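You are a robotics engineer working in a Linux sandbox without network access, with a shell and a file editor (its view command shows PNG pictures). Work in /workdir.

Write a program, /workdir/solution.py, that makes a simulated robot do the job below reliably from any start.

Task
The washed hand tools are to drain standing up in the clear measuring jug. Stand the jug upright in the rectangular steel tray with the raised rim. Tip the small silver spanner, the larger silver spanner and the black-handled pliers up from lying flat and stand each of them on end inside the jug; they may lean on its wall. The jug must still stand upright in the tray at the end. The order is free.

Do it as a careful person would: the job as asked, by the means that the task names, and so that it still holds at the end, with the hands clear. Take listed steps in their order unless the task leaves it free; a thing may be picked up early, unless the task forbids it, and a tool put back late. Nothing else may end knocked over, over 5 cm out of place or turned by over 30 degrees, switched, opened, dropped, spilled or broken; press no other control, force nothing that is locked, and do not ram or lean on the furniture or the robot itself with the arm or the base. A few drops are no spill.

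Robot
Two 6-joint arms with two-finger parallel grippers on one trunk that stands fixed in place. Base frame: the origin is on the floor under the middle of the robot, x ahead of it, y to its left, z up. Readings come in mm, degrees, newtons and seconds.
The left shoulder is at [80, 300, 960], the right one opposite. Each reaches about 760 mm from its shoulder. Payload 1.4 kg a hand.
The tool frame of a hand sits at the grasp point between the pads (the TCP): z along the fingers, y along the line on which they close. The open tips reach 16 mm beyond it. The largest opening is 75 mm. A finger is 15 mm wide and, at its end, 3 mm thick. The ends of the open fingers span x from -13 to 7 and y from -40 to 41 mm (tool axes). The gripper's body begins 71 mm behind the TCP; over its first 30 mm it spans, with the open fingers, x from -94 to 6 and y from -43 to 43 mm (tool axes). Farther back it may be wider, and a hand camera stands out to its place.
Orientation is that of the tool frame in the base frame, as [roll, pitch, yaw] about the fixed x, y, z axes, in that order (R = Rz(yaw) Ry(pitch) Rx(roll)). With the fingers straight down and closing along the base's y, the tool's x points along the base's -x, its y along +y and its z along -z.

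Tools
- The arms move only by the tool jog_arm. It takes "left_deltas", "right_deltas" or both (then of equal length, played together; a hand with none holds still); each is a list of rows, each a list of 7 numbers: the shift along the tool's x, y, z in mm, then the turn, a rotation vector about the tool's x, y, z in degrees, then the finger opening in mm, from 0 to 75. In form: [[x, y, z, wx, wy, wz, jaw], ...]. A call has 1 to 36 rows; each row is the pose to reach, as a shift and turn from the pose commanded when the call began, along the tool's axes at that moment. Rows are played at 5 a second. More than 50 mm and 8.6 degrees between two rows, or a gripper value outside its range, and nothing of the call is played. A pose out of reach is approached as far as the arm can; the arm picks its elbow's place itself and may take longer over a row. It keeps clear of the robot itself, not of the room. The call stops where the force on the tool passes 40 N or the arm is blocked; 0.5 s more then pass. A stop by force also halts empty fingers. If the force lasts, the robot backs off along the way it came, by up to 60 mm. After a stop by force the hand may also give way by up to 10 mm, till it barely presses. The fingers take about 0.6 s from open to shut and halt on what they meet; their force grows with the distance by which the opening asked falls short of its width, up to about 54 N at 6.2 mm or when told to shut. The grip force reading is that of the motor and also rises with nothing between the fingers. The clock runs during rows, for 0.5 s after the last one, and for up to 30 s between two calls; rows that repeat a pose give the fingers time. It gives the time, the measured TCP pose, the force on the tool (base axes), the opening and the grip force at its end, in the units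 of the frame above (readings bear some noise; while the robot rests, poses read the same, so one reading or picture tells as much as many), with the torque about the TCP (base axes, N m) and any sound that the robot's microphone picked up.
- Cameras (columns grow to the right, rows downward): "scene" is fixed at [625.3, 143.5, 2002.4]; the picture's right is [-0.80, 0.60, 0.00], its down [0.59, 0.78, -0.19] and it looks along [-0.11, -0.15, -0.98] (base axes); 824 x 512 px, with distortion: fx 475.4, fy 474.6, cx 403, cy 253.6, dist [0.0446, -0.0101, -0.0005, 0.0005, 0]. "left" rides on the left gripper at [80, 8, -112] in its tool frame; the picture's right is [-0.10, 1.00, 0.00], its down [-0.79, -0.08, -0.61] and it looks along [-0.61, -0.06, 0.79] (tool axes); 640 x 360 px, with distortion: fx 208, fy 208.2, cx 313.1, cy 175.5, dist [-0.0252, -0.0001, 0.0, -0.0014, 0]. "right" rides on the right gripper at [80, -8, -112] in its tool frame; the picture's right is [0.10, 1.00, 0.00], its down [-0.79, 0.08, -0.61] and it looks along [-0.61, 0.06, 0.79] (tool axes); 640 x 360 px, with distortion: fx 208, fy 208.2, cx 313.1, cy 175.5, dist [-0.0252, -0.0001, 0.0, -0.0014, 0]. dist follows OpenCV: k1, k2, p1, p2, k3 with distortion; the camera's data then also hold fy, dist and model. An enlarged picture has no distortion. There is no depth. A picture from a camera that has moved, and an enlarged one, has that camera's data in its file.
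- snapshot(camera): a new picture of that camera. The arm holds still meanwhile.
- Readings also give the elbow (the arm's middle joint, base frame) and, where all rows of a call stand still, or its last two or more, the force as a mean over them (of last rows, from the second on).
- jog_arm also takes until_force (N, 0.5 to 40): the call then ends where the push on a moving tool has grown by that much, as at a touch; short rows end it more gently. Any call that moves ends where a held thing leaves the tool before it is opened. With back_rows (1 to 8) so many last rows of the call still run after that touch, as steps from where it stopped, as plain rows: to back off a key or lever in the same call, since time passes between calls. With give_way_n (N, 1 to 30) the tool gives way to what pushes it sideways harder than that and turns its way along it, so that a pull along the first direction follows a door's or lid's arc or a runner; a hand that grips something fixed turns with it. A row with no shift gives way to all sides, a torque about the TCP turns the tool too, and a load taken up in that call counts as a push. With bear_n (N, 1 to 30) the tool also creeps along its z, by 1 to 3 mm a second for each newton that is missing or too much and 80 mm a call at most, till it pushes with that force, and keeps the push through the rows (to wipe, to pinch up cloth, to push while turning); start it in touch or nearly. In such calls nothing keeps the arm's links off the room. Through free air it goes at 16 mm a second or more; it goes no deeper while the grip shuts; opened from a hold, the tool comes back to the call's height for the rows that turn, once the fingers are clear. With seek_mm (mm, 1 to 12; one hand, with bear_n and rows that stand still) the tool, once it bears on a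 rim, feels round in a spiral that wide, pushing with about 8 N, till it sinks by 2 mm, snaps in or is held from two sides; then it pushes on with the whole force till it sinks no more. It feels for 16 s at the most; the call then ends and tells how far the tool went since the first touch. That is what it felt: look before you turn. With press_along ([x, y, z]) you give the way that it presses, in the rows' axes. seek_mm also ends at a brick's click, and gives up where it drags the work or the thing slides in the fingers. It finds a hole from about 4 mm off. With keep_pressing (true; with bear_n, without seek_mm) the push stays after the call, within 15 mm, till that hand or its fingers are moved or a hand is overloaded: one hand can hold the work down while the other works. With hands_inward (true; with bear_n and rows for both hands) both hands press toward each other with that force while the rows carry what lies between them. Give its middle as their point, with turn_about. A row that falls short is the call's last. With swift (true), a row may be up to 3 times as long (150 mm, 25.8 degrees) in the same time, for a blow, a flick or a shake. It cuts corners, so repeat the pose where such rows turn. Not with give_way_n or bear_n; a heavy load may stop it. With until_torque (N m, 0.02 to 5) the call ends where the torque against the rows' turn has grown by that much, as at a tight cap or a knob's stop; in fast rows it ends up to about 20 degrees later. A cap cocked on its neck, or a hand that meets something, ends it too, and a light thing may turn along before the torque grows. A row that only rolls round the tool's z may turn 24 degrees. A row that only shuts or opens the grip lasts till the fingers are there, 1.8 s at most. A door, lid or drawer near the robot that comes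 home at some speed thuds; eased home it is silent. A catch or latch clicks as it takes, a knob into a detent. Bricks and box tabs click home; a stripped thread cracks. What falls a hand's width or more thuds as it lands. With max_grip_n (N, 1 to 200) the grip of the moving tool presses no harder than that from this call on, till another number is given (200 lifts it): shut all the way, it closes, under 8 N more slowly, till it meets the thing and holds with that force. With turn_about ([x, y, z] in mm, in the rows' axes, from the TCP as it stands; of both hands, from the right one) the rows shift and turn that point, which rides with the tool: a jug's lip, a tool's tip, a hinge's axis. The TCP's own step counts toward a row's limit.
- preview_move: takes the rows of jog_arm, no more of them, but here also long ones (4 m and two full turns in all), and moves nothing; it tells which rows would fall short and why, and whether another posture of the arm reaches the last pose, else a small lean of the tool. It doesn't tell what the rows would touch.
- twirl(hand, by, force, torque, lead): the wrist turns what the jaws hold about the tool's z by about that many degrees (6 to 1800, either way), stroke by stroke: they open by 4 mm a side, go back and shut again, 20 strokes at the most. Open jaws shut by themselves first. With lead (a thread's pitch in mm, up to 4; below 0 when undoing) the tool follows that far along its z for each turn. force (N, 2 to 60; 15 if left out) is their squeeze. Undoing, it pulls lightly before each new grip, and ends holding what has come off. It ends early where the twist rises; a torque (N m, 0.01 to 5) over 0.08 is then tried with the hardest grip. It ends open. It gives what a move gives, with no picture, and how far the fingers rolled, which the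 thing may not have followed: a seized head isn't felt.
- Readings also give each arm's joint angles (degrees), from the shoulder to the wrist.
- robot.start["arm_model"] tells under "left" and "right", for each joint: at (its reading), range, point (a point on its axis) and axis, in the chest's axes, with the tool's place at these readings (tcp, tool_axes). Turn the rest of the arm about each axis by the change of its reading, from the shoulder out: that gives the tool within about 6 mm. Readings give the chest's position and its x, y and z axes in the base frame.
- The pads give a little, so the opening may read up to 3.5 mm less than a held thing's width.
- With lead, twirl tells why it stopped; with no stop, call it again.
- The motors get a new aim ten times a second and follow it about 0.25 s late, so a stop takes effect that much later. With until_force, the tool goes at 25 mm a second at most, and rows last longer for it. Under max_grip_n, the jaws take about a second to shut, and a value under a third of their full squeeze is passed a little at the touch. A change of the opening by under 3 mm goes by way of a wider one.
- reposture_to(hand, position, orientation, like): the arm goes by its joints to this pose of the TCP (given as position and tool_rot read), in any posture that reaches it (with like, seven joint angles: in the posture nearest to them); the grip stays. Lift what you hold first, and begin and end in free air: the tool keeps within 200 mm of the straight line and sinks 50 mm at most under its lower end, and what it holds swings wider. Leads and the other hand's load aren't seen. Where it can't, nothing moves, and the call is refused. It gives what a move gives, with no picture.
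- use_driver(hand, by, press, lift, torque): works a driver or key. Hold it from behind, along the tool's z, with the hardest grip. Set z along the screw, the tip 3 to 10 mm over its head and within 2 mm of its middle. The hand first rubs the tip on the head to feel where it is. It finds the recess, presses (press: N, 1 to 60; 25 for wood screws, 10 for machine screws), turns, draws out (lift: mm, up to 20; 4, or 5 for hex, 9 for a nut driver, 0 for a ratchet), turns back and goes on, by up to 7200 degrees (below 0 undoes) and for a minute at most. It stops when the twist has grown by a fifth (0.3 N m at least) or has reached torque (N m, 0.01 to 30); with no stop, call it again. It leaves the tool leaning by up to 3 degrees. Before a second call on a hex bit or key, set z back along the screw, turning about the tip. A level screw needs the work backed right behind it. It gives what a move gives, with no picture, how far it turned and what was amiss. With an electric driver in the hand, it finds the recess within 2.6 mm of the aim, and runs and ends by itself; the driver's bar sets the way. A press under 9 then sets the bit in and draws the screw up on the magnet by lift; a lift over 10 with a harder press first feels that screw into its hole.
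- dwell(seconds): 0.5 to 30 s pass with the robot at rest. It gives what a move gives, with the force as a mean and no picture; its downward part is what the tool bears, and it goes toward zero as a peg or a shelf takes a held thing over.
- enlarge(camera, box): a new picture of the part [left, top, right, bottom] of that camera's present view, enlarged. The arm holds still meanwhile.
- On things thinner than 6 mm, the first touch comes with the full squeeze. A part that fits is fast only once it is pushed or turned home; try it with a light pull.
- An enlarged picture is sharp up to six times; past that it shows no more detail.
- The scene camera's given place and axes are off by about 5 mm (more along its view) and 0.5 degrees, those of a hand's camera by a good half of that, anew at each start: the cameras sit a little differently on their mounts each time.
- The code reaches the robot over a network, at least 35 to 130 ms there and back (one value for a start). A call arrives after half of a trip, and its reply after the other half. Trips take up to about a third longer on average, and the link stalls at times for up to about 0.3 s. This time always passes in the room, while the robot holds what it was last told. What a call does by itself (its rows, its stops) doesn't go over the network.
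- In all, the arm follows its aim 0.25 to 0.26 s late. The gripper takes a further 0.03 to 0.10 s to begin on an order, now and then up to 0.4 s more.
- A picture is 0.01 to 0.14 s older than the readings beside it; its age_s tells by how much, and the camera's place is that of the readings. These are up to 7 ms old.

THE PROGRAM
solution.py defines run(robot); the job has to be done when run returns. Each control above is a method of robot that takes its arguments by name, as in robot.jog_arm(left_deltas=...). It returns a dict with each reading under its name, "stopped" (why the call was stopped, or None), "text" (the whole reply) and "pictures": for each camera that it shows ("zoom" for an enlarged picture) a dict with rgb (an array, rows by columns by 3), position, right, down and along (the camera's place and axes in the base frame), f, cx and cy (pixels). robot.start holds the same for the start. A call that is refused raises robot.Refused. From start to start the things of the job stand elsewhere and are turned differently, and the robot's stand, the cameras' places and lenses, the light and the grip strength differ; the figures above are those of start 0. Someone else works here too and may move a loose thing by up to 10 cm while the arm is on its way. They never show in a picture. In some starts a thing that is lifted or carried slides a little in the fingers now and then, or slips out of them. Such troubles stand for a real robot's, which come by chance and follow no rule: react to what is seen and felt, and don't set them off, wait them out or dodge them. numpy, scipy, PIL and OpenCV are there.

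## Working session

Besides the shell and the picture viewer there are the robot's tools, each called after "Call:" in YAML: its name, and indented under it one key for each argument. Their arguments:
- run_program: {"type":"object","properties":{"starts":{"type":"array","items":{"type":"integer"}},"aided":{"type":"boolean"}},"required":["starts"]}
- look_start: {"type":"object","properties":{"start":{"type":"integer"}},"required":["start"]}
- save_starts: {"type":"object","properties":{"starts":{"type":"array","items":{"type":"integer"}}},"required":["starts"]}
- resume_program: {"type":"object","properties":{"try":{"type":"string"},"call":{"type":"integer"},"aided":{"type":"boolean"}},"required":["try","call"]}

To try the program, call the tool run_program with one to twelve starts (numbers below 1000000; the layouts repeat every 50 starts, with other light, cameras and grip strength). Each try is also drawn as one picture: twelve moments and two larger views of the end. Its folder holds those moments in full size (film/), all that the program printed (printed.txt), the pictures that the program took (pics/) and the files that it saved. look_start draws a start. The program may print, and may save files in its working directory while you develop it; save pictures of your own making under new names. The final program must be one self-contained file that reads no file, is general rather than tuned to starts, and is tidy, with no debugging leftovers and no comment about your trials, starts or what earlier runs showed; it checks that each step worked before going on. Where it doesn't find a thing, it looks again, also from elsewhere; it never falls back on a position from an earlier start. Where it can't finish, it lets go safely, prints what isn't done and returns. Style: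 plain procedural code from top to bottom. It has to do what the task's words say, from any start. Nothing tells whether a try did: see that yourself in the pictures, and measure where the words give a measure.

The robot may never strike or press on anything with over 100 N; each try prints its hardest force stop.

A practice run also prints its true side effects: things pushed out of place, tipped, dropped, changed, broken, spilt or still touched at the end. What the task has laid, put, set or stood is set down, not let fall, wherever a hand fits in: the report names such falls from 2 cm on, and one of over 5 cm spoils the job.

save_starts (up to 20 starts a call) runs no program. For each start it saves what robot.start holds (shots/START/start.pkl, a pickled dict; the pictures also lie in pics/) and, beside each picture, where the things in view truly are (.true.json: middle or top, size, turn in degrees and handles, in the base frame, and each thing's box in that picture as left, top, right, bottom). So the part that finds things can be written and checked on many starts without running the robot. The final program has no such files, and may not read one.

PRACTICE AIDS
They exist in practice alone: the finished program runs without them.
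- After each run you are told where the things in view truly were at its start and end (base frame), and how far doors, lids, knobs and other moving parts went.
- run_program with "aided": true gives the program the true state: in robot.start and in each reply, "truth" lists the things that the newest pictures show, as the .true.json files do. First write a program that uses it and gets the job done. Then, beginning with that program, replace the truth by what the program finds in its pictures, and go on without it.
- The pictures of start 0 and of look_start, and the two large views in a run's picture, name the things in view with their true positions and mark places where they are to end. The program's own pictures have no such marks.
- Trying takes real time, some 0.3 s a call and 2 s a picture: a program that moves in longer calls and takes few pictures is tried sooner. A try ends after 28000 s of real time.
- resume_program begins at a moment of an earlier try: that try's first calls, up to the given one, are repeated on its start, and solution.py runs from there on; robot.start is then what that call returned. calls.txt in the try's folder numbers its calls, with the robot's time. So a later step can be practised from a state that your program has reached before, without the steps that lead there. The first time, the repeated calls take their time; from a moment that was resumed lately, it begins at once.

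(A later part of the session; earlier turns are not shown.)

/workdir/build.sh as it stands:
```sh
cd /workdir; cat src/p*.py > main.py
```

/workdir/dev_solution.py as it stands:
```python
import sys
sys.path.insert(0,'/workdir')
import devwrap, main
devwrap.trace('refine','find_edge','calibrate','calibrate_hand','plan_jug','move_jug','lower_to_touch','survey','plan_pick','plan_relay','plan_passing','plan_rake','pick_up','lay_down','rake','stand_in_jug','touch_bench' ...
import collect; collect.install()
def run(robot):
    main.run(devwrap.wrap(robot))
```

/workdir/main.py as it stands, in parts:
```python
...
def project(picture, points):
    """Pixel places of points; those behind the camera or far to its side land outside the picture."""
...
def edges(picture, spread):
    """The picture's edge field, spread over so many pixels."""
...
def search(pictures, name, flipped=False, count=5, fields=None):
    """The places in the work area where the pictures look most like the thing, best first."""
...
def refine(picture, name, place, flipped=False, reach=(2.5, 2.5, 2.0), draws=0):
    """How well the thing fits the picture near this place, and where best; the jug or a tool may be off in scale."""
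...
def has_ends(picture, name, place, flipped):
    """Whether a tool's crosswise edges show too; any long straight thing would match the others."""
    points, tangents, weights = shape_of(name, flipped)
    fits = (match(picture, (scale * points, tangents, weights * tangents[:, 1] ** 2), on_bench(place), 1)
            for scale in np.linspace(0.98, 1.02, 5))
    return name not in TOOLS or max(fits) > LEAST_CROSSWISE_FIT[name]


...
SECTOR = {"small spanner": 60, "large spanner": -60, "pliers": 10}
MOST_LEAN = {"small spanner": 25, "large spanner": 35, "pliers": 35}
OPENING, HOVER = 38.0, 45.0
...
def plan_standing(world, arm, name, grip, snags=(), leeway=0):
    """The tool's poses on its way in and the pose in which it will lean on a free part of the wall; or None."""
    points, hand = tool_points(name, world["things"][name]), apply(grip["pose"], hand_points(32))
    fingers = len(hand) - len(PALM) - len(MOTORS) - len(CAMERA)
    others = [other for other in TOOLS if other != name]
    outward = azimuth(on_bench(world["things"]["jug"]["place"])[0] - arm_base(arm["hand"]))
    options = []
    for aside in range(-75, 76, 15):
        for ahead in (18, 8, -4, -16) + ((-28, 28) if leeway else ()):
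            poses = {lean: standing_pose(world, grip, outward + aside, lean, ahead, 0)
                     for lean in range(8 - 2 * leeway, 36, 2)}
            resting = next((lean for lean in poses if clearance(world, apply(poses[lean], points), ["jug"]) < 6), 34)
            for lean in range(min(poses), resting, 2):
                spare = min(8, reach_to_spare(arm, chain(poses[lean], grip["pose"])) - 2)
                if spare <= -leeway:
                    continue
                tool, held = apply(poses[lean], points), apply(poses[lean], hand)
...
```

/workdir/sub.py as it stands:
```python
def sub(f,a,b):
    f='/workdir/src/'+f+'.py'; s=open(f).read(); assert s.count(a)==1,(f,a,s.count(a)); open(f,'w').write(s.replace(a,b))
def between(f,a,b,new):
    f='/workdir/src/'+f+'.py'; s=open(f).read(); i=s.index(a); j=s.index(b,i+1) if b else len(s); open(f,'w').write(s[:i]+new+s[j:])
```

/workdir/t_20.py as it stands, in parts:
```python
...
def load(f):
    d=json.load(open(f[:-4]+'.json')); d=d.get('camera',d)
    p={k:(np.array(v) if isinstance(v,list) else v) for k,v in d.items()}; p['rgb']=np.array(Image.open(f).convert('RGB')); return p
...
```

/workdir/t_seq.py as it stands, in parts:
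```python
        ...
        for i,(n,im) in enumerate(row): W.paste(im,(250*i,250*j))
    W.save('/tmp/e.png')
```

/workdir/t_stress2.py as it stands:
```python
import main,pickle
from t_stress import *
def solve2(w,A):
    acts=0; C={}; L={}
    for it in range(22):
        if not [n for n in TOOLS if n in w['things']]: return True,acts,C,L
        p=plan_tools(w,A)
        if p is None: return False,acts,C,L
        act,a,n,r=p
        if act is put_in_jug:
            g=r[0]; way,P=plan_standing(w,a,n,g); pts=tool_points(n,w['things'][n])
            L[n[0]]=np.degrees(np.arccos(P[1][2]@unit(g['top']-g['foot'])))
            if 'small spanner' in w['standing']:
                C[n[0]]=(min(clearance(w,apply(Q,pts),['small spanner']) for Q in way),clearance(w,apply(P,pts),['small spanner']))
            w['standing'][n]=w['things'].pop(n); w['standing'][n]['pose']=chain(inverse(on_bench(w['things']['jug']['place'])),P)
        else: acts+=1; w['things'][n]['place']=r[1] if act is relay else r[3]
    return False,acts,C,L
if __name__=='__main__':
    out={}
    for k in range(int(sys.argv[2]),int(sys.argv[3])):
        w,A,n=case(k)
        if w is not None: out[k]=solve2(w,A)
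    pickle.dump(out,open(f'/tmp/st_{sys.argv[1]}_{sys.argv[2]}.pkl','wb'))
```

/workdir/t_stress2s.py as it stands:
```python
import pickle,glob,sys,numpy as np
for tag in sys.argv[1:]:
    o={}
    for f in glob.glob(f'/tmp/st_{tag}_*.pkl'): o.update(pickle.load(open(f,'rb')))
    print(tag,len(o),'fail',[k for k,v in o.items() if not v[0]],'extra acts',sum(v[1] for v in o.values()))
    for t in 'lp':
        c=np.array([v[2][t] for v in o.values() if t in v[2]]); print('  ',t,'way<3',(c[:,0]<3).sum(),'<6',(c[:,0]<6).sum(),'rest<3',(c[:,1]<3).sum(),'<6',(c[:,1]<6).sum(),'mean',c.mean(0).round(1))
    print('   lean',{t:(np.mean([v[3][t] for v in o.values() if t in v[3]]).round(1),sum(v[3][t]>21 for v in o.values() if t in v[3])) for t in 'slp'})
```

```bash
cd /workdir; cp dev_solution.py solution.py; python - <<'E'
from sub import *
sub('p7','''        for ahead in (18, 8, -4, -16) + ((-28, 28) if leeway else ()):''','''        for ahead in FOOT_AHEAD[name] + ((-28, 28) if leeway else ()):''')
sub('p7','''MOST_LEAN = {''','''# A tool whose foot is too near the wall that it leans on slides round; one whose foot is too far from it slides down.
FOOT_AHEAD = {"small spanner": (12, 5, -4, -16), "large spanner": (18, 8, -4, -16), "pliers": (18, 8, -4, -16)}
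MOST_LEAN = {''')
E
sh build.sh; awk 'length>120' main.py; time (python t_stress2.py c 0 40 & python t_stress2.py c 40 80; wait); python t_stress2s.py b c
```

```text
b 80 fail [] extra acts 143
   l way<3 0 <6 3 rest<3 1 <6 2 mean [14.4 11.1]
   p way<3 0 <6 4 rest<3 0 <6 8 mean [14.3 10.3]
   lean {'s': (np.float64(17.3), np.int64(3)), 'l': (np.float64(22.2), np.int64(49)), 'p': (np.float64(17.9), np.int64(21))}
c 80 fail [] extra acts 144
   l way<3 0 <6 2 rest<3 0 <6 2 mean [13.1  9.5]
   p way<3 0 <6 2 rest<3 0 <6 3 mean [9.9 8.2]
   lean {'s': (np.float64(18.3), np.int64(5)), 'l': (np.float64(22.3), np.int64(47)), 'p': (np.float64(16.8), np.int64(7))}
real	2m14.416s
user	4m13.791s
sys	0m0.133s
```

Call:
run_program:
  starts: [12,302,305,311,318,322,326,331]
  aided: true

```text
start 12: the program ran to its end; ended at 550 s after 362 calls; force stops 0; side effects: none; picture: runs/049_start12/film.png
truly, at the start (base frame, mm): measuring jug middle [520.0, -276.0, 972.0], turned -21.0 degrees; drying tray top [560.0, 101.0, 901.0], turned -101.0 degrees; spanner middle [421.0, 448.0, 903.0], turned 142.0 degrees; oil jug top [506.0, -271.0, 904.0], turned -21.0 degrees; spanner middle [602.0, 322.0, 904.0], turned 23.0 degrees; circlip pliers middle [616.0, 485.0, 905.0], turned -90.0 degrees; steel tongs middle [516.0, -586.0, 908.0], turned -90.0 degrees; drying tray middle [560.0, 101.0, 909.0], turned -101.0 degrees; spanners drawer middle [560.0, -250.0, 740.0], slid to 0.0 (shut 0.0, open 400.0); pliers handle middle [586.0, 503.0, 906.0], turned to -0.0 degrees (shut 0.0, open 14.0); bearings drawer middle [560.0, -250.0, 624.0], slid to 0.0 (shut 0.0, open 400.0); steel parts dish middle [730.0, -430.0, 921.0], turned -90.0 degrees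; neutral switch middle [739.0, 204.0, 910.0], turned -135.0 degrees
truly, at the end (base frame, mm): measuring jug middle [562.0, 94.0, 976.0], turned -26.0 degrees; spanner middle [583.0, 104.0, 977.0], turned 18.0 degrees; oil jug top [549.0, 101.0, 908.0], turned -26.0 degrees; spanner middle [568.0, 85.0, 988.0], turned 133.0 degrees; circlip pliers middle [546.0, 91.0, 987.0], turned 145.0 degrees; steel tongs middle [516.0, -586.0, 908.0], turned -90.0 degrees
truly, parts that move: spanners drawer slides from 0 (shut) to 400 (open) mm: 0 at the start, 0 to 0 on the way, 0 at the end; pliers handle turns from 0 (shut) to 14 (open) degrees: -0 at the start, -0 to 1.9 on the way, -0 at the end; bearings drawer slides from 0 (shut) to 400 (open) mm: 0 at the start, 0 to 0 on the way, 0 at the end; bolted input shaft turns from 0 (shut) to 360 (open) degrees: 0 at the start, 0 to 0 on the way, 0 at the end; heater dial turns from 0 (shut) to 90 (open) degrees: 0 at the start, 0 to 0 on the way, 0 at the end; bolt shank slides from 0 (shut) to 63 (open) mm: 0 at the start, 0 to 0 on the way, 0 at the end; inner mounting bolt turns from 0 (shut) to 14283 (open) degrees: 0 at the start, 0 to 0 on the way, 0 at the end; gauge lifter slides from 0 (shut) to 20 (open) mm: -0 at the start, -0 to -0 on the way, -0 at the end
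Looking again: the jug slipped out of the fingers.
Looking again: the jug is no longer where it was seen.
The jug stands in the tray with all three tools in it.

start 302: the program ran to its end; ended at 437 s after 289 calls; force stops 0; side effects: none; picture: runs/049_start302/film.png
truly, at the start (base frame, mm): measuring jug middle [477.0, -470.0, 972.0], turned -61.0 degrees; drying tray top [536.0, -76.0, 901.0], turned -130.0 degrees; spanner middle [439.0, 290.0, 903.0], turned -41.0 degrees; oil jug top [470.0, -457.0, 904.0], turned -61.0 degrees; spanner middle [530.0, 250.0, 904.0], turned -90.0 degrees; circlip pliers middle [631.0, 347.0, 905.0], turned 71.0 degrees; steel tongs middle [516.0, -736.0, 908.0], turned -90.0 degrees; spanners drawer middle [560.0, -400.0, 740.0], slid to 0.0 (shut 0.0, open 400.0); pliers handle middle [654.0, 320.0, 906.0], turned to -0.0 degrees (shut 0.0, open 14.0); bearings drawer middle [560.0, -400.0, 624.0], slid to 0.0 (shut 0.0, open 400.0); inspection cover middle [500.0, 660.0, 904.0], turned -90.0 degrees; steel parts dish middle [730.0, -580.0, 921.0], turned -90.0 degrees; heater dial middle [605.0, -868.0, 936.0], turned to 0.0 degrees (shut 0.0, open 90.0); drying tray middle [536.0, -76.0, 909.0], turned -130.0 degrees
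truly, at the end (base frame, mm): measuring jug middle [553.0, -96.0, 976.0], turned -73.0 degrees; spanner middle [571.0, -111.0, 977.0], turned 127.0 degrees; spanner middle [553.0, -107.0, 989.0], turned 114.0 degrees; circlip pliers middle [541.0, -93.0, 990.0], turned 152.0 degrees; inspection cover middle [500.0, 660.0, 904.0], turned -90.0 degrees
truly, parts that move: spanners drawer slides from 0 (shut) to 400 (open) mm: 0 at the start, 0 to 0 on the way, 0 at the end; pliers handle turns from 0 (shut) to 14 (open) degrees: -0 at the start, -0 to 0.7 on the way, 0.7 at the end; bearings drawer slides from 0 (shut) to 400 (open) mm: 0 at the start, 0 to 0 on the way, 0 at the end; heater dial turns from 0 (shut) to 90 (open) degrees: 0 at the start, 0 to 0 on the way, 0 at the end; bolted input shaft turns from 0 (shut) to 360 (open) degrees: 0 at the start, 0 to 0 on the way, 0 at the end; outer mounting bolt turns from 0 (shut) to 9474 (open) degrees: 0 at the start, 0 to 0 on the way, 0 at the end; bolt shank slides from 0 (shut) to 42 (open) mm: 0 at the start, 0 to 0 on the way, 0 at the end; inner mounting bolt turns from 0 (shut) to 14283 (open) degrees: 0 at the start, 0 to 0 on the way, 0 at the end
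The jug stands in the tray with all three tools in it.

start 305: the program ran to its end; ended at 431 s after 284 calls; force stops 0; side effects: none; picture: runs/049_start305/film.png
truly, at the start (base frame, mm): measuring jug middle [531.0, -292.0, 972.0], turned 148.0 degrees; drying tray top [437.0, -6.0, 901.0], turned -4.0 degrees; spanner middle [382.0, 266.0, 903.0], turned -22.0 degrees; oil jug top [543.0, -300.0, 904.0], turned 148.0 degrees; spanner middle [490.0, 261.0, 904.0], turned 83.0 degrees; circlip pliers middle [572.0, 312.0, 905.0], turned 101.0 degrees; pliers handle middle [605.0, 299.0, 906.0], turned to -0.0 degrees (shut 0.0, open 14.0); steel tongs middle [466.0, -686.0, 908.0], turned -90.0 degrees; drying tray middle [437.0, -6.0, 909.0], turned -4.0 degrees; spanners drawer middle [510.0, -350.0, 740.0], slid to 0.0 (shut 0.0, open 400.0); neutral switch middle [689.0, 104.0, 910.0], turned -135.0 degrees; pump drive gear middle [711.0, 154.0, 907.0], turned -96.0 degrees
truly, at the end (base frame, mm): measuring jug middle [436.0, -24.0, 976.0], turned -118.0 degrees; drying tray top [437.0, -6.0, 901.0], turned -4.0 degrees; spanner middle [479.0, -5.0, 977.0], turned -171.0 degrees; oil jug top [443.0, -12.0, 908.0], turned -118.0 degrees; spanner middle [435.0, -47.0, 992.0], turned 69.0 degrees; circlip pliers middle [445.0, -22.0, 987.0], turned 178.0 degrees; inspection cover middle [450.0, 710.0, 904.0], turned -90.0 degrees; steel tongs middle [466.0, -686.0, 908.0], turned -90.0 degrees
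truly, parts that move: pliers handle turns from 0 (shut) to 14 (open) degrees: -0 at the start, -0 to -0 on the way, 0 at the end; spanners drawer slides from 0 (shut) to 400 (open) mm: 0 at the start, 0 to 0 on the way, 0 at the end; bolted input shaft turns from 0 (shut) to 360 (open) degrees: 0 at the start, 0 to 0 on the way, 0 at the end; bolt shank slides from 0 (shut) to 42 (open) mm: 0 at the start, 0 to 0 on the way, 0 at the end; outer mounting bolt turns from 0 (shut) to 9474 (open) degrees: 0 at the start, 0 to 0 on the way, 0 at the end; bearings drawer slides from 0 (shut) to 400 (open) mm: 0 at the start, 0 to 0 on the way, 0 at the end; inner mounting bolt turns from 0 (shut) to 14283 (open) degrees: 0 at the start, 0 to 0 on the way, 0 at the end; bolt shank slides from 0 (shut) to 63 (open) mm: 0 at the start, 0 to 0 on the way, 0 at the end
Looking again: the jug is no longer where it was seen.
The jug stands in the tray with all three tools in it.

start 311: the program ran to its end; ended at 422 s after 293 calls; force stops 0; side effects: none; picture: runs/049_start311/film.png
truly, at the start (base frame, mm): measuring jug middle [465.0, -368.0, 972.0], turned -48.0 degrees; drying tray top [478.0, 0.0, 901.0], turned 69.0 degrees; spanner middle [483.0, 345.0, 903.0], turned 87.0 degrees; oil jug top [455.0, -357.0, 904.0], turned -48.0 degrees; spanner middle [536.0, 284.0, 904.0], turned 92.0 degrees; circlip pliers middle [624.0, 274.0, 905.0], turned -70.0 degrees; pliers handle middle [589.0, 281.0, 906.0], turned to -0.0 degrees (shut 0.0, open 14.0); spanners drawer middle [560.0, -400.0, 740.0], slid to 0.0 (shut 0.0, open 400.0); drying tray middle [478.0, 0.0, 909.0], turned 69.0 degrees; steel tongs middle [516.0, -736.0,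 908.0], turned -90.0 degrees; bearings drawer middle [560.0, -400.0, 624.0], slid to 0.0 (shut 0.0, open 400.0); inspection cover middle [500.0, 660.0, 904.0], turned -90.0 degrees
truly, at the end (base frame, mm): measuring jug middle [489.0, -14.0, 976.0], turned -53.0 degrees; spanner middle [510.0, -2.0, 976.0], turned -177.0 degrees; spanner middle [494.0, -3.0, 983.0], turned -63.0 degrees; circlip pliers middle [477.0, -14.0, 990.0], turned 175.0 degrees; inspection cover middle [500.0, 660.0, 904.0], turned -90.0 degrees
truly, parts that move: pliers handle turns from 0 (shut) to 14 (open) degrees: -0 at the start, -0 to 0.4 on the way, 0.4 at the end; spanners drawer slides from 0 (shut) to 400 (open) mm: 0 at the start, 0 to 0 on the way, 0 at the end; bearings drawer slides from 0 (shut) to 400 (open) mm: 0 at the start, 0 to 0 on the way, 0 at the end; bolted input shaft turns from 0 (shut) to 360 (open) degrees: 0 at the start, 0 to 0 on the way, 0 at the end; inner mounting bolt turns from 0 (shut) to 14283 (open) degrees: 0 at the start, 0 to 0 on the way, 0 at the end
The jug stands in the tray with all three tools in it.

start 318: the program ran to its end; ended at 910 s after 589 calls; force stops 0; side effects: none; picture: runs/049_start318/film.png
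truly, at the start (base frame, mm): measuring jug middle [526.0, -238.0, 972.0], turned 58.0 degrees; drying tray top [494.0, 28.0, 901.0], turned 160.0 degrees; spanner middle [406.0, 431.0, 903.0], turned -69.0 degrees; oil jug top [518.0, -250.0, 904.0], turned 58.0 degrees; spanner middle [537.0, 328.0, 904.0], turned -87.0 degrees; circlip pliers middle [620.0, 380.0, 905.0], turned 97.0 degrees; spanners drawer middle [560.0, -300.0, 740.0], slid to 0.0 (shut 0.0, open 400.0); drying tray middle [494.0, 28.0, 909.0], turned 160.0 degrees; pliers handle middle [652.0, 365.0, 906.0], turned to -0.0 degrees (shut 0.0, open 14.0); bearings drawer middle [560.0, -300.0, 624.0], slid to 0.0 (shut 0.0, open 400.0); steel tongs middle [516.0, -636.0, 908.0], turned -90.0 degrees
truly, at the end (base frame, mm): measuring jug middle [519.0, 37.0, 976.0], turned 35.0 degrees; drying tray top [503.0, 29.0, 901.0], turned 160.0 degrees; spanner middle [403.0, 431.0, 903.0], turned -71.0 degrees; oil jug top [508.0, 28.0, 908.0], turned 35.0 degrees; spanner middle [502.0, -4.0, 991.0], turned -121.0 degrees; circlip pliers middle [496.0, 25.0, 985.0], turned 83.0 degrees; steel tongs middle [516.0, -636.0, 908.0], turned -90.0 degrees
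truly, parts that move: spanners drawer slides from 0 (shut) to 400 (open) mm: 0 at the start, 0 to 0 on the way, 0 at the end; pliers handle turns from 0 (shut) to 14 (open) degrees: -0 at the start, -0 to 0.2 on the way, -0 at the end; bearings drawer slides from 0 (shut) to 400 (open) mm: 0 at the start, 0 to 0 on the way, 0 at the end; bolted input shaft turns from 0 (shut) to 360 (open) degrees: 0 at the start, 0 to 0 on the way, 0 at the end; inner mounting bolt turns from 0 (shut) to 14283 (open) degrees: 0 at the start, 0 to 0 on the way, 0 at the end; bolt shank slides from 0 (shut) to 63 (open) mm: 0 at the start, 0 to 0 on the way, 0 at the end; hosed input shaft turns from 0 (shut) to 360 (open) degrees: -0 at the start, -0 to -0 on the way, -0 at the end
Looking again: the small spanner did not show under the hand.
Looking again: the fingers missed the small spanner.
Looking again: the fingers missed the small spanner.
Looking again: the fingers missed the small spanner.
Looking again: the fingers missed the small spanner.
Looking again: the fingers missed the small spanner.
Looking again: the fingers missed the small spanner.
Looking again: the fingers missed the small spanner.
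Looking again: the fingers missed the small spanner.
Looking again: the fingers missed the small spanner.
Looking again: the pliers did not show under the hand.
Looking again: the remaining tools are not seen or are out of reach.
Looking again: the remaining tools are not seen or are out of reach.
Not done: standing the small spanner in the jug.

start 322: the program ran to its end; ended at 535 s after 382 calls; force stops 0; side effects: none; picture: runs/049_start322/film.png
truly, at the start (base frame, mm): measuring jug middle [510.0, -332.0, 972.0], turned 43.0 degrees; drying tray top [546.0, 16.0, 901.0], turned 11.0 degrees; spanner middle [458.0, 495.0, 903.0], turned 45.0 degrees; oil jug top [499.0, -342.0, 904.0], turned 43.0 degrees; spanner middle [516.0, 321.0, 904.0], turned -100.0 degrees; circlip pliers middle [600.0, 350.0, 905.0], turned -90.0 degrees; pliers handle middle [570.0, 369.0, 906.0], turned to -0.0 degrees (shut 0.0, open 14.0); steel tongs middle [516.0, -636.0, 908.0], turned -90.0 degrees; spanners drawer middle [560.0, -300.0, 740.0], slid to 0.0 (shut 0.0, open 400.0); drying tray middle [546.0, 16.0, 909.0], turned 11.0 degrees; bearings drawer middle [560.0, -300.0, 624.0], slid to 0.0 (shut 0.0, open 400.0); steel parts dish middle [730.0, -480.0, 921.0], turned -90.0 degrees
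truly, at the end (base frame, mm): measuring jug middle [546.0, 5.0, 976.0], turned 40.0 degrees; drying tray top [546.0, 16.0, 901.0], turned 11.0 degrees; spanner middle [558.0, -29.0, 976.0], turned 144.0 degrees; spanner middle [543.0, -27.0, 989.0], turned -75.0 degrees; circlip pliers middle [544.0, 3.0, 987.0], turned 141.0 degrees; steel tongs middle [516.0, -636.0, 908.0], turned -90.0 degrees; inspection cover middle [500.0, 760.0, 904.0], turned -90.0 degrees
truly, parts that move: pliers handle turns from 0 (shut) to 14 (open) degrees: -0 at the start, -0 to 7.6 on the way, 1 at the end; spanners drawer slides from 0 (shut) to 400 (open) mm: 0 at the start, 0 to 0 on the way, 0 at the end; bearings drawer slides from 0 (shut) to 400 (open) mm: 0 at the start, 0 to 0 on the way, 0 at the end; bolted input shaft turns from 0 (shut) to 360 (open) degrees: 0 at the start, 0 to 0 on the way, 0 at the end; heater dial turns from 0 (shut) to 90 (open) degrees: 0 at the start, 0 to 0 on the way, 0 at the end; outer mounting bolt turns from 0 (shut) to 9474 (open) degrees: 0 at the start, 0 to 0 on the way, 0 at the end; bolt shank slides from 0 (shut) to 42 (open) mm: 0 at the start, 0 to 0 on the way, 0 at the end; bolt shank slides from 0 (shut) to 63 (open) mm: 0 at the start, 0 to 0 on the way, 0 at the end
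Looking again: the large spanner did not show under the hand.
Looking again: the pliers slipped out of the fingers.
The jug stands in the tray with all three tools in it.

start 326: the program ran to its end; ended at 524 s after 344 calls; force stops 0; side effects: none; picture: runs/049_start326/film.png
truly, at the start (base frame, mm): measuring jug middle [530.0, -256.0, 972.0], turned -87.0 degrees; drying tray top [625.0, 58.0, 901.0], turned 63.0 degrees; spanner middle [560.0, 370.0, 903.0], turned -117.0 degrees; oil jug top [529.0, -241.0, 904.0], turned -87.0 degrees; spanner middle [630.0, 350.0, 904.0], turned -90.0 degrees; circlip pliers middle [700.0, 350.0, 905.0], turned -90.0 degrees; pliers handle middle [670.0, 369.0, 906.0], turned to -0.0 degrees (shut 0.0, open 14.0); drying tray middle [625.0, 58.0, 909.0], turned 63.0 degrees; spanners drawer middle [660.0, -300.0, 740.0], slid to 0.0 (shut 0.0, open 400.0); bearings drawer middle [660.0, -300.0, 624.0], slid to 0.0 (shut 0.0, open 400.0)
truly, at the end (base frame, mm): measuring jug middle [607.0, 34.0, 976.0], turned -103.0 degrees; spanner middle [634.0, 48.0, 966.0], turned 76.0 degrees; oil jug top [610.0, 48.0, 908.0], turned -103.0 degrees; spanner middle [622.0, 15.0, 992.0], turned -77.0 degrees; circlip pliers middle [614.0, 43.0, 986.0], turned -178.0 degrees
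truly, parts that move: pliers handle turns from 0 (shut) to 14 (open) degrees: -0 at the start, -0 to 8.7 on the way, -0 at the end; spanners drawer slides from 0 (shut) to 400 (open) mm: 0 at the start, 0 to 0 on the way, 0 at the end; bearings drawer slides from 0 (shut) to 400 (open) mm: 0 at the start, 0 to 0 on the way, 0 at the end; bolted input shaft turns from 0 (shut) to 360 (open) degrees: 0 at the start, 0 to 0 on the way, 0 at the end; inner mounting bolt turns from 0 (shut) to 14283 (open) degrees: 0 at the start, 0 to 0 on the way, 0 at the end; bolt shank slides from 0 (shut) to 63 (open) mm: 0 at the start, 0 to 0 on the way, 0 at the end
Looking again: the small spanner did not show under the hand.
The jug stands in the tray with all three tools in it.

start 331: the program ran to its end; ended at 566 s after 377 calls; force stops 0; side effects: none; picture: runs/049_start331/film.png
truly, at the start (base frame, mm): measuring jug middle [552.0, -293.0, 972.0], turned -37.0 degrees; drying tray top [602.0, 99.0, 901.0], turned 135.0 degrees; spanner middle [539.0, 352.0, 903.0], turned 50.0 degrees; spanner middle [622.0, 391.0, 904.0], turned 89.0 degrees; circlip pliers middle [698.0, 399.0, 905.0], turned -84.0 degrees; drying tray middle [602.0, 99.0, 909.0], turned 135.0 degrees; pliers handle middle [666.0, 414.0, 906.0], turned to -0.0 degrees (shut 0.0, open 14.0); spanners drawer middle [660.0, -300.0, 740.0], slid to 0.0 (shut 0.0, open 400.0); bearings drawer middle [660.0, -300.0, 624.0], slid to 0.0 (shut 0.0, open 400.0)
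truly, at the end (base frame, mm): measuring jug middle [618.0, 83.0, 976.0], turned -30.0 degrees; drying tray top [602.0, 99.0, 901.0], turned 135.0 degrees; spanner middle [637.0, 79.0, 977.0], turned 169.0 degrees; oil jug top [605.0, 90.0, 908.0], turned -30.0 degrees; spanner middle [615.0, 65.0, 989.0], turned 115.0 degrees; circlip pliers middle [625.0, 78.0, 993.0], turned 173.0 degrees
truly, parts that move: pliers handle turns from 0 (shut) to 14 (open) degrees: -0 at the start, -0 to 3.7 on the way, -0 at the end; spanners drawer slides from 0 (shut) to 400 (open) mm: 0 at the start, 0 to 0 on the way, 0 at the end; bearings drawer slides from 0 (shut) to 400 (open) mm: 0 at the start, 0 to 0 on the way, 0 at the end; bolted input shaft turns from 0 (shut) to 360 (open) degrees: 0 at the start, 0 to 0 on the way, 0 at the end; inner mounting bolt turns from 0 (shut) to 14283 (open) degrees: 0 at the start, 0 to 0 on the way, 0 at the end; hosed input shaft turns from 0 (shut) to 360 (open) degrees: -0 at the start, -0 to -0 on the way, -0 at the end; gauge lifter slides from 0 (shut) to 20 (open) mm: -0 at the start, -0 to -0 on the way, -0 at the end
Looking again: the large spanner slipped out of the fingers.
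The jug stands in the tray with all three tools in it.
```

```bash
cd /workdir; python t_tilts.py 049; python hi.py 049_start318 | cut -c1-150 | head -60
```

```text
049_12 l:s a30b0 x48 s-2.0 z1024 j0,0 [74 - -] | l:l a30b0 x-62 s-2.4 z1055 j0,0 [74 65 -] | l:p a8b10 x-64 s-8.3 z1049 j-1,0 [74 67 58]
049_302 l:s a24b0 x-50 s1.25 z1031 j0,-1 [80 - -] | l:l a12b0 x-57 s-0.3 z1052 j0,0 [79 66 -] | l:p a8b-10 x-63 s5.59 z1067 j-1,1 [80 66 60]
049_305 l:s a30b0 x-52 s-0.2 z1031 j0,0 [77 - -] | l:l a18b0 x-59 s-0.4 z1054 j0,0 [77 73 -] | l:p a0b-10 x-61 s5.37 z1065 j0,1 [77 73 58]
049_311 l:s a24b0 x-50 s-0.9 z1028 j0,0 [73 - -] | l:l a24b0 x54 s-2.9 z1041 j0,0 [73 63 -] | l:p a8b10 x-64 s3.18 z1061 j0,0 [72 58 60]
049_318 l:l a24b0 x54 s-3.2 z1047 j1,0 [- 74 -] | l:p a0b0 x-62 s4.41 z1063 j-1,1 [- 70 57]
049_322 l:s a30b0 x-52 s3.68 z1035 j0,0 [75 - -] | l:l a24b0 x54 s-0.2 z1050 j1,-1 [75 65 -] | l:p a8b10 x-63 s2.55 z1064 j1,-1 [75 65 60]
049_326 l:s a12b0 x62 s5.85 z1045 j0,0 [67 - -] | l:l a12b0 x51 s3.88 z1051 j1,-1 [85 74 -] | l:p a8b10 x-64 s-4.2 z1052 j0,0 [66 73 58]
049_331 l:s a30b0 x-52 s-0.1 z1031 j0,0 [75 - -] | l:l a12b0 x-57 s-1.4 z1048 j1,0 [75 65 -] | l:p a0b10 x-62 s-4.9 z1050 j0,0 [75 68 69]
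== 049_start318
35 CAL right [0.9 0.3 0.1 2.6 1.3 2.8] [12.6 0.5 -1.3] (0.44,0.64)
51 CAL [0.6 0. 0.1 1.1 -1. 0.8] [11. 9.6 -9. ] (0.46,0.55)
54 still_there(right jug) -> True 
60 still_there(right tray) -> True 
68 move_jug -> None 
75 plan_pick(small -4.50) -> grip(a24 b0 [-50.7 0. 16.7]) 
81 WATCH [433.8 -201.5 1121.3]
83 hover(small {place:[289.5 164.6 278.7],F ([281.8 214.7 916.7],.)) -> (0.31,([297.7 223.7 916.7],.)) 
83 pick_up -> the small did not show under the hand 
83 put_in_jug -> the small did not show under the hand 
94 plan_pick(small -4.50) -> grip(a24 b0 [-50.7 0. 16.7]) 
100 WATCH [432. -201.9 1120.4]
102 hover(small {place:[289.4 164.2 278.5],F ([281.9 214.3 916.7],.)) -> (0.27,([296.6 224. 916.7],.)) 
116 pick_up -> the fingers missed the small 
116 put_in_jug -> the fingers missed the small 
127 plan_pick(small -4.50) -> grip(a12 b0 [62.9 -0. 16.7]) 
133 WATCH [433. -199.2 1120. ]
136 hover(small {place:[289.4 164.2 278.6],F ([298.8 102. 916.7],.)) -> (0.30,([285.1 97.2 916.7],.)) 
150 pick_up -> the fingers missed the small 
150 put_in_jug -> the fingers missed the small 
162 plan_pick(small -4.50) -> grip(a30 b0 [-52. 0. 16.4]) 
168 WATCH [432.1 -201. 1120.7]
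170 hover(small {place:[289.4 164.2 278.6],F ([281.7 215.6 916.4],.)) -> (0.30,([294.4 217.2 916.4],.)) 
183 pick_up -> the fingers missed the small 
183 put_in_jug -> the fingers missed the small 
194 plan_pick(small -4.50) -> grip(a18 b0 [-65.3 0. 16.8]) 
200 WATCH [433.4 -201.3 1119.1]
202 hover(small {place:[289.4 164.2 278.6],F ([279.7 228.8 916.8],.)) -> (0.28,([293.9 232.8 916.8],.)) 
215 pick_up -> the fingers missed the small 
215 put_in_jug -> the fingers missed the small 
226 plan_pick(small -4.50) -> grip(a24 b0 [46.7 -0. 16.7]) 
232 WATCH [433. -201.1 1120.9]
235 hover(small {place:[289.4 164.3 278.6],F ([296.4 118.1 916.7],.)) -> (0.44,([325.5 110.4 916.7],.)) 
251 pick_up -> the fingers missed the small 
251 put_in_jug -> the fingers missed the small 
263 plan_relay(small) -> (grip(a20 b0 [26.8 -0. 16.7]),[324.4 185. 255. ]) 
266 hover(small {place:[289.4 164.2 278.6],F ([293.4 137.7 916.7],.)) -> (0.21,([278.7 133.7 916.7],.)) 
280 pick_up -> the fingers missed the small 
288 plan_relay(small) -> (grip(a10 b0 [2.4 -0. 16.6]),[324.4 185. 255. ]) 
291 hover(small {place:[289.4 164.4 278.6],F ([289.8 162. 916.6],.)) -> (0.22,([290.8 151. 916.6],.)) 
305 pick_up -> the fingers missed the small 
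313 plan_relay(small) -> (grip(a0 b0 [41. -0. 16.]),[324.4 185. 255. ]) 
316 hover(small {place:[289.4 164.2 278.6],F ([295.6 123.7 916. ],.)) -> (0.28,([276.8 129.3 916. ],.)) 
330 pick_up -> the fingers missed the small 
338 plan_relay(small) -> (grip(a20 b0 [26.8 -0. 16.7]),[299.4 185. 270. ]) 
341 hover(small {place:[289.4 164.7 278.6],F ([293.4 138.2 916.7],.)) -> (0.21,([278. 134.5 916.7],.)) 
355 pick_up -> the fingers missed the small 
363 plan_relay(large) -> (grip(a20 b0 [-50.2 -0. 16.7]),[449.4 350. 270. ]) 
366 hover(large {place:[539.5 331.7 272.4] ([537.4 381.8 916.7],.)) -> (0.90,([541.8 377.3 916.7],.)) 
392 lay_down -> None 
400 plan_pick(large -4.50) -> grip(a24 b0 [54.7 -0. 16.7]) 
405 WATCH [331.9 -41.4 1163.1]
408 hover(large {place:[447.7 354.3 269.6] ([447.3 299.6 916.7],.)) -> (0.65,([449.5 297.6 916.7],.)) 
421 still_there(jug) -> True 
422 SIDE large fit 0.28 turn [-5. 0.3 -2.2] foot moved 1 tilt plan 103 est 102 true 102 [-2.3 -2.5 4. ]
441 lower_into_jug -> -3.23 
459 change_in_jug -> 2520.33 
459 put_in_jug -> None 
464 plan_relay(pliers) -> (grip(a10 b-10 [-41.6 35.5 17.8]),[449.4 405. 90. ]) 
```

```bash
cd /workdir; awk '/  #30 /{exit} {print}' runs/049_start318/log.txt | grep -v "^  #" | cut -c1-200; ls runs/049_start318/pics | grep png | head -40 | tr '\n' ' '; sed -n 1,145p src/p2.py
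```

```text
refine(pic tray [498. 30. 159.] False) -> (0.89,[496.4 30.8 159.7]) [0.1s]
best_find(tray (pic,pic,pic,pic) {18.0:.}) -> {place:[496.4 30.8 159.7],flipped:False,fit:0.89,doubts:0} [0.7s]
refine(pic jug [ 518. -252.  60.] False) -> (0.68,[ 518.7 -249.8  57.6]) [0.1s]
best_find(jug (pic,pic,pic,pic) {18.0:.,4.0:.,142.0:.}) -> {place:[ 518.7 -249.8  57.6],flipped:False,fit:0.68,doubts:0} [1.1s]
refine(pic large spanner [540. 332. 273.] False) -> (0.79,[539.5 331.7 272.4]) [0.0s]
refine(pic large spanner [540. 332. 273.] True) -> (0.74,[539.3 332. 272.2]) [0.1s]
best_find(large spanner (pic,pic,pic,pic) {18.0:.,4.0:.,142.0:.}) -> {place:[539.5 331.7 272.4],flipped:False,fit:0.79,doubts:0} [1.0s]
refine(pic small spanner [622. 364. 255.] False) -> (0.50,[621.4 365.9 254.6]) [0.0s]
refine(pic small spanner [522. 114. 339.] False) -> (0.51,[521.2 114.2 338.5]) [0.1s]
refine(pic small spanner [290. 164. 279.] True) -> (0.57,[289.4 164.4 278.6]) [0.0s]
refine(pic small spanner [522. 114. 339.] True) -> (0.49,[521.2 114.5 338.8]) [0.0s]
refine(pic small spanner [622. 364. 255.] True) -> (0.45,[621.3 364.7 254.9]) [0.0s]
refine(pic small spanner [380. 54. 81.] True) -> (0.51,[379.1 54.  81.1]) [0.1s]
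refine(pic small spanner [500. -68. 159.] False) -> (0.50,[503.6 -69. 158.4]) [0.0s]
refine(pic small spanner [482. 128. 339.] False) -> (0.49,[479.4 128.5 339.6]) [0.1s]
best_find(small spanner (pic,pic,pic,pic) {18.0:.,4.0:.,142.0:.}) -> {place:[289.4 164.4 278.6],flipped:True,fit:0.57,doubts:0} [1.3s]
refine(pic pliers [642. 386. 96.] False) -> (0.78,[641.8 387.2 97.1]) [0.0s]
best_find(pliers (pic,pic,pic,pic) {18.0:.,4.0:.,142.0:.}) -> {place:[641.8 387.2 97.1],flipped:False,fit:0.78,doubts:0} [0.9s]
find_edge((pic,pic,pic,pic)) -> 259.41 [0.3s]
survey() -> None [5.3s]
look_around({right:right,left:left}) -> None [0.0s]
000_left.png 000_right.png 000_scene.png 006_zoom.png 007_zoom.png 008_zoom.png 009_zoom.png 010_zoom.png 011_zoom.png 012_zoom.png 013_zoom.png 014_zoom.png 015_zoom.png 016_zoom.png 018_zoom.png 019_zoom.png 020_zoom.png 021_zoom.png 022_zoom.png 023_zoom.png 027_right.png 030_right.png 033_right.png 037_zoom.png 038_zoom.png 039_zoom.png 040_zoom.png 041_zoom.png 044_left.png 046_left.png 049_left.png 054_left.png 058_zoom.png 059_zoom.png 060_zoom.png 061_zoom.png 062_zoom.png 066_zoom.png 074_zoom.png 087_zoom.png # ---------------------------------------------------------------- pictures

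def project(picture, points):
    """Pixel places of points; those behind the camera or far to its side land outside the picture."""
    d = np.asarray(points, float) - picture["position"]
    depth = np.maximum(d @ picture["along"], 1e-3)
    x, y = np.clip(d @ picture["right"] / depth, -2.4, 2.4), np.clip(d @ picture["down"] / depth, -2, 2)
    if "dist" in picture:
        k1, k2, p1, p2, k3 = picture["dist"]
        r = np.minimum(x * x + y * y, 4)
        gain = 1 + r * (k1 + r * (k2 + r * k3))
        x, y = x * gain + 2 * p1 * x * y + p2 * (r + 2 * x * x), y * gain + p1 * (r + 2 * y * y) + 2 * p2 * x * y
    return np.stack([picture["cx"] + picture["f"] * x, picture["cy"] + picture.get("fy", picture["f"]) * y], -1)


def visible(picture, pixels, border=3):
    """Which of these pixels lie in the picture and are not hidden by the robot."""
    rows, columns = picture["rgb"].shape[:2]
    seen = ((pixels >= border) & (pixels < [columns - border, rows - border])).all(-1)
    if "hidden" in picture:
        seen[seen] = ~picture["hidden"][tuple(pixels[seen][:, ::-1].astype(int).T)]
    return seen


def log_grey(picture):
    return np.log(picture["rgb"].astype(np.float32).mean(2) + 12)


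def edge_field(grey, valid=None, blur=1.0):
    """Edge directions as complex numbers of doubled angle, of length 1 at clear edges."""
    grey = cv2.GaussianBlur(grey, (0, 0), blur)
    slope = cv2.Sobel(grey, cv2.CV_32F, 1, 0) + 1j * cv2.Sobel(grey, cv2.CV_32F, 0, 1)
    valid = np.ones(grey.shape, bool) if valid is None else valid
    size = np.abs(slope).astype(np.float32)
    nearby = cv2.resize(cv2.medianBlur(size[::6, ::6].copy(), 5), size.shape[::-1])
    noise = 2.5 * np.minimum(nearby, np.median(size[valid])) + 0.008
    return (-slope ** 2 / (size ** 2 + noise ** 2) * valid).astype(np.complex64)


def smooth(field, sigma):
    return cv2.GaussianBlur(field.real.copy(), (0, 0), sigma) + 1j * cv2.GaussianBlur(field.imag.copy(), (0, 0), sigma)


def edges(picture, spread):
    """The picture's edge field, spread over so many pixels."""
    cache = picture.setdefault("edges", {})
    if 0 not in cache:
        cache[0] = edge_field(log_grey(picture))
    if spread not in cache:
        cache[spread] = smooth(cache[0], spread)
    return cache[spread]


def match(picture, shape, pose, spread):
    """How well the picture's edges follow the shape at this pose: about 0 by chance, 1 at best."""
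    points, tangents, weights = shape
    pixels = project(picture, apply(pose, points))
    step = project(picture, apply(pose, points + 0.3 * tangents)) - pixels
    seen = visible(picture, pixels)
    direction = np.exp(-2j * np.arctan2(step[seen, 1], step[seen, 0]))
    found = map_coordinates(edges(picture, spread), pixels[seen, ::-1].T, order=1)
    least_seen = picture.get("least seen", 0.6) * weights.sum()
    return float((found * direction).real @ weights[seen] / max(weights[seen].sum(), least_seen, 1e-9))


def best_fit(score, scales, spreads, draws=0, pull=0.002):
    """The parameters near zero, of about these sizes, that give the best score(parameters, spread)."""
    scales = np.array(scales, float)
    starts = np.vstack([np.zeros(len(scales)), np.random.default_rng(0).normal(size=(draws, len(scales)))])
    ranked = sorted(starts, key=lambda s: pull * s @ s - score(s * scales, spreads[0]))
    results = []
    for x in ranked[:3]:
        for spread in spreads:
            simplex = x + np.vstack([np.zeros(len(x)), np.eye(len(x))]) * 0.4 * (spread + 0.5) / (spreads[0] + 0.5)
            result = minimize(lambda s: pull * s @ s - score(s * scales, spread), x, method="Nelder-Mead",
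                              options={"initial_simplex": simplex, "xatol": 0.02, "fatol": 1e-3})
            x = result.x
        results.append((result.fun, x * scales))
    x = min(results, key=lambda r: r[0])[1]
    return x, score(x, spreads[-1])


# ---------------------------------------------------------------- finding things

AREA = np.array([[270.0, -680.0], [830.0, 680.0]])
CELL = 2


def plan_field(pictures, height):
    """The edge field of a level plane over the work area, rows along y and columns along x."""
    xs, ys = (np.arange(low, high) for low, high in AREA.T)
    grid = np.stack([*np.meshgrid(xs, ys), np.full((len(ys), len(xs)), height)], -1)
    total, cover = 0, 1e-6
    for picture in pictures:
        pixels = project(picture, grid).astype(np.float32)
        valid = visible(picture, pixels, 5)
        if valid.any():
            grey = cv2.remap(log_grey(picture), pixels, None, cv2.INTER_LINEAR, borderMode=cv2.BORDER_REPLICATE)
            total, cover = total + edge_field(grey, valid), cover + valid
    field = smooth(total / cover + np.zeros(grid.shape[:2], np.complex64), 1.2)
    return field[::CELL, ::CELL]


def search(pictures, name, flipped=False, count=5, fields=None):
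    """The places in the work area where the pictures look most like the thing, best first."""
    points, tangents, weights = shape_of(name, flipped)
    fields = {} if fields is None else fields
    layers = np.where(points[:, 2] > 100, JUG_HEIGHT - 3, np.where(points[:, 2] > 15, TRAY_HEIGHT, 4))
    columns, rows = ((AREA[1] - AREA[0]) / CELL).astype(int)
    size = next_fast_len(rows + 40), next_fast_len(columns + 40)
    for layer in set(layers) - set(fields):
        fields[layer] = fft2(plan_field(pictures, BENCH + layer).astype(np.complex64), size)
    best, best_yaw = np.full((rows, columns), -1.0), np.zeros((rows, columns))
    for yaw in np.arange(0, 180 if name == "tray" else 360, 6 if name == "jug" else 3):
        cells = np.round(points @ rot_z(yaw).T / CELL).astype(int)
        directions = np.exp(2j * np.radians(azimuth(tangents.T) + yaw)) * weights / weights.sum()
        spectrum = 0
        for layer in set(layers):
            stamp, part = np.zeros(size, np.complex64), layers == layer
            np.add.at(stamp, (cells[part, 1], cells[part, 0]), directions[part])
            spectrum = spectrum + fields[layer] * fft2(stamp).conj()
        score = ifft2(spectrum).real[:rows, :columns]
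        best_yaw[score > best] = yaw
        best = np.maximum(best, score)
    found = []
    for _ in range(count):
        row, column = np.unravel_index(best.argmax(), best.shape)
        found.append((best[row, column], np.r_[AREA[0] + CELL * np.array([column, row]), best_yaw[row, column]]))
        best[max(row - 5, 0):row + 6, max(column - 5, 0):column + 6] = -1
    return found


def refine(picture, name, place, flipped=False, reach=(2.5, 2.5, 2.0), draws=0):
    """How well the thing fits the picture near this place, and where best; the jug or a tool may be off in scale."""
    shape, sight = shape_of(name, flipped), on_bench(place)[0] - picture["position"]
    if name == "jug":
        shape = jug_outline(apply(inverse(on_bench(place)), picture["position"]))

    def score(x, spread):
        return match(picture, shape, shifted(on_bench(place + x[:3]), x[3] * sight), spread)

    x, fit = best_fit(score, (*reach, 0 if name == "tray" else 0.009), (3, 1), draws)
    return fit, place + x[:3]
```

View /workdir/runs/049_start318/pics/000_scene.png

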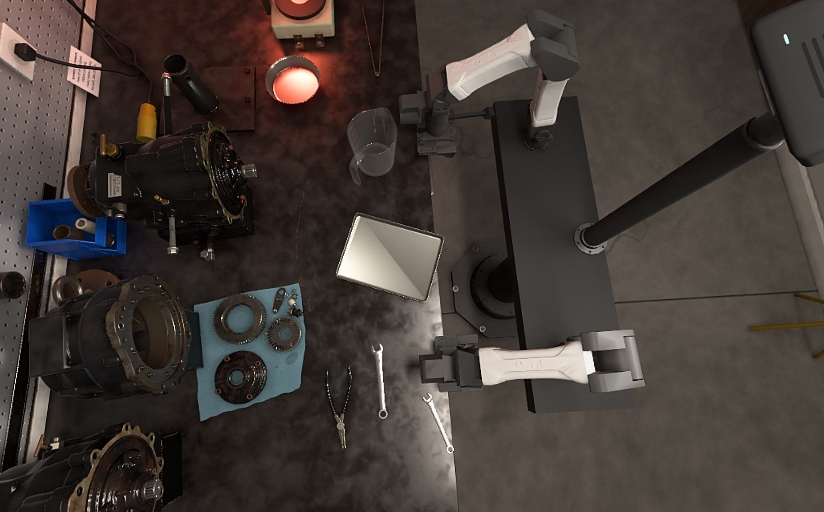

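```bash
cd /workdir; cat t_20.py | head -20; cat > t_318.py <<'E'
from t_20 import *
from PIL import Image
r='runs/049_start318/pics/'
tiles=[load(r+f'{k:03d}_zoom.png') for k in (6,7,8,9)]
for fl in (False,True):
    print([(round(float(s),2),p.astype(int).tolist()) for s,p in search(tiles,'small spanner',fl,14)])
    for t in tiles[2:]:
        for yaw in (291,111):
            f,p=refine(t,'small spanner',np.array([408,434,yaw]),fl,(8,8,4),1500); print(fl,round(f,2),p.round(1),has_ends(t,'small spanner',p,fl))
t=tiles[3]; c=project(t,[408,434,903]).astype(int); im=t['rgb'][max(c[1]-110,0):c[1]+110,max(c[0]-110,0):c[0]+110]
e=np.abs(edges(t,0))[max(c[1]-110,0):c[1]+110,max(c[0]-110,0):c[0]+110]
t=tiles[2]; c=project(t,[289,164,903]).astype(int); im2=t['rgb'][max(c[1]-110,0):c[1]+110,max(c[0]-110,0):c[0]+110]
R=lambda a: cv2.resize(a,(440,440),interpolation=cv2.INTER_CUBIC)
Image.fromarray(np.hstack([R(im),R(np.dstack([(e*255).astype(np.uint8)]*3)),R(im2)])).save('/tmp/e.png')
E
python t_318.py
```

```text
import sys,json,glob,cv2,numpy as np
from main import *
from PIL import Image
def load(f):
    d=json.load(open(f[:-4]+'.json')); d=d.get('camera',d)
    p={k:(np.array(v) if isinstance(v,list) else v) for k,v in d.items()}; p['rgb']=np.array(Image.open(f).convert('RGB')); return p
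if __name__=='__main__':
    print(open('runs/031_start20/pics/306_zoom.json').read()[:600])
    fs=sorted(glob.glob('runs/031_start20/pics/*_zoom.png'))
    jug=np.array([432,110,14.]); tray=np.array([421,113,97.])
    for f in fs:
        p=load(f); c=p['position']+p['along']*0
        d=p['along']+(p['rgb'].shape[1]/2-p['cx'])/p['f']*p['right']+(p['rgb'].shape[0]/2-p['cy'])/p['f']*p['down']; t=(950-c[2])/d[2]; m=c+t*d
        wid=p['rgb'].shape[1]/p['f']*t
        if np.hypot(*(m[:2]-jug[:2]))<40 and wid<600:
            a=refine(p,'jug',jug,False,(8,8,6),600); b=refine(p,'tray',tray,False,(8,8,6),600)
            print(f[-12:],int(wid),'jug %.2f'%a[0],a[1].round(),'tray %.2f'%b[0],b[1].round())
[(0.61, [538, 344, 273]), (0.51, [622, 364, 255]), (0.5, [538, 318, 273]), (0.49, [522, 114, 339]), (0.46, [500, -68, 159]), (0.46, [482, 128, 339]), (0.46, [538, 330, 90]), (0.45, [494, -578, 264]), (0.45, [518, -74, 159]), (0.45, [472, -58, 159]), (0.45, [498, 122, 339]), (0.45, [506, -578, 276]), (0.44, [408, 436, 291]), (0.44, [574, 92, 156])]
False 0.1 [409.1 433.  290.7] False
False 0.07 [406.8 431.8 110.3] False
False 0.54 [408.5 435.  290.5] False
False 0.41 [408.5 434.1 111.9] False
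[(0.61, [538, 344, 270]), (0.48, [290, 164, 279]), (0.48, [522, 114, 339]), (0.48, [622, 364, 255]), (0.48, [538, 318, 273]), (0.47, [380, 54, 81]), (0.46, [538, 330, 273]), (0.45, [494, -578, 264]), (0.45, [482, 128, 339]), (0.45, [534, 108, 339]), (0.45, [500, -68, 339]), (0.45, [516, -74, 162]), (0.44, [498, 122, 339]), (0.44, [472, -58, 159])]
True 0.09 [405.1 431.8 296. ] False
True 0.07 [406.8 431.8 110.3] False
True 0.53 [408.5 435.3 290.8] False
True 0.42 [408.8 434.1 111.6] False
```

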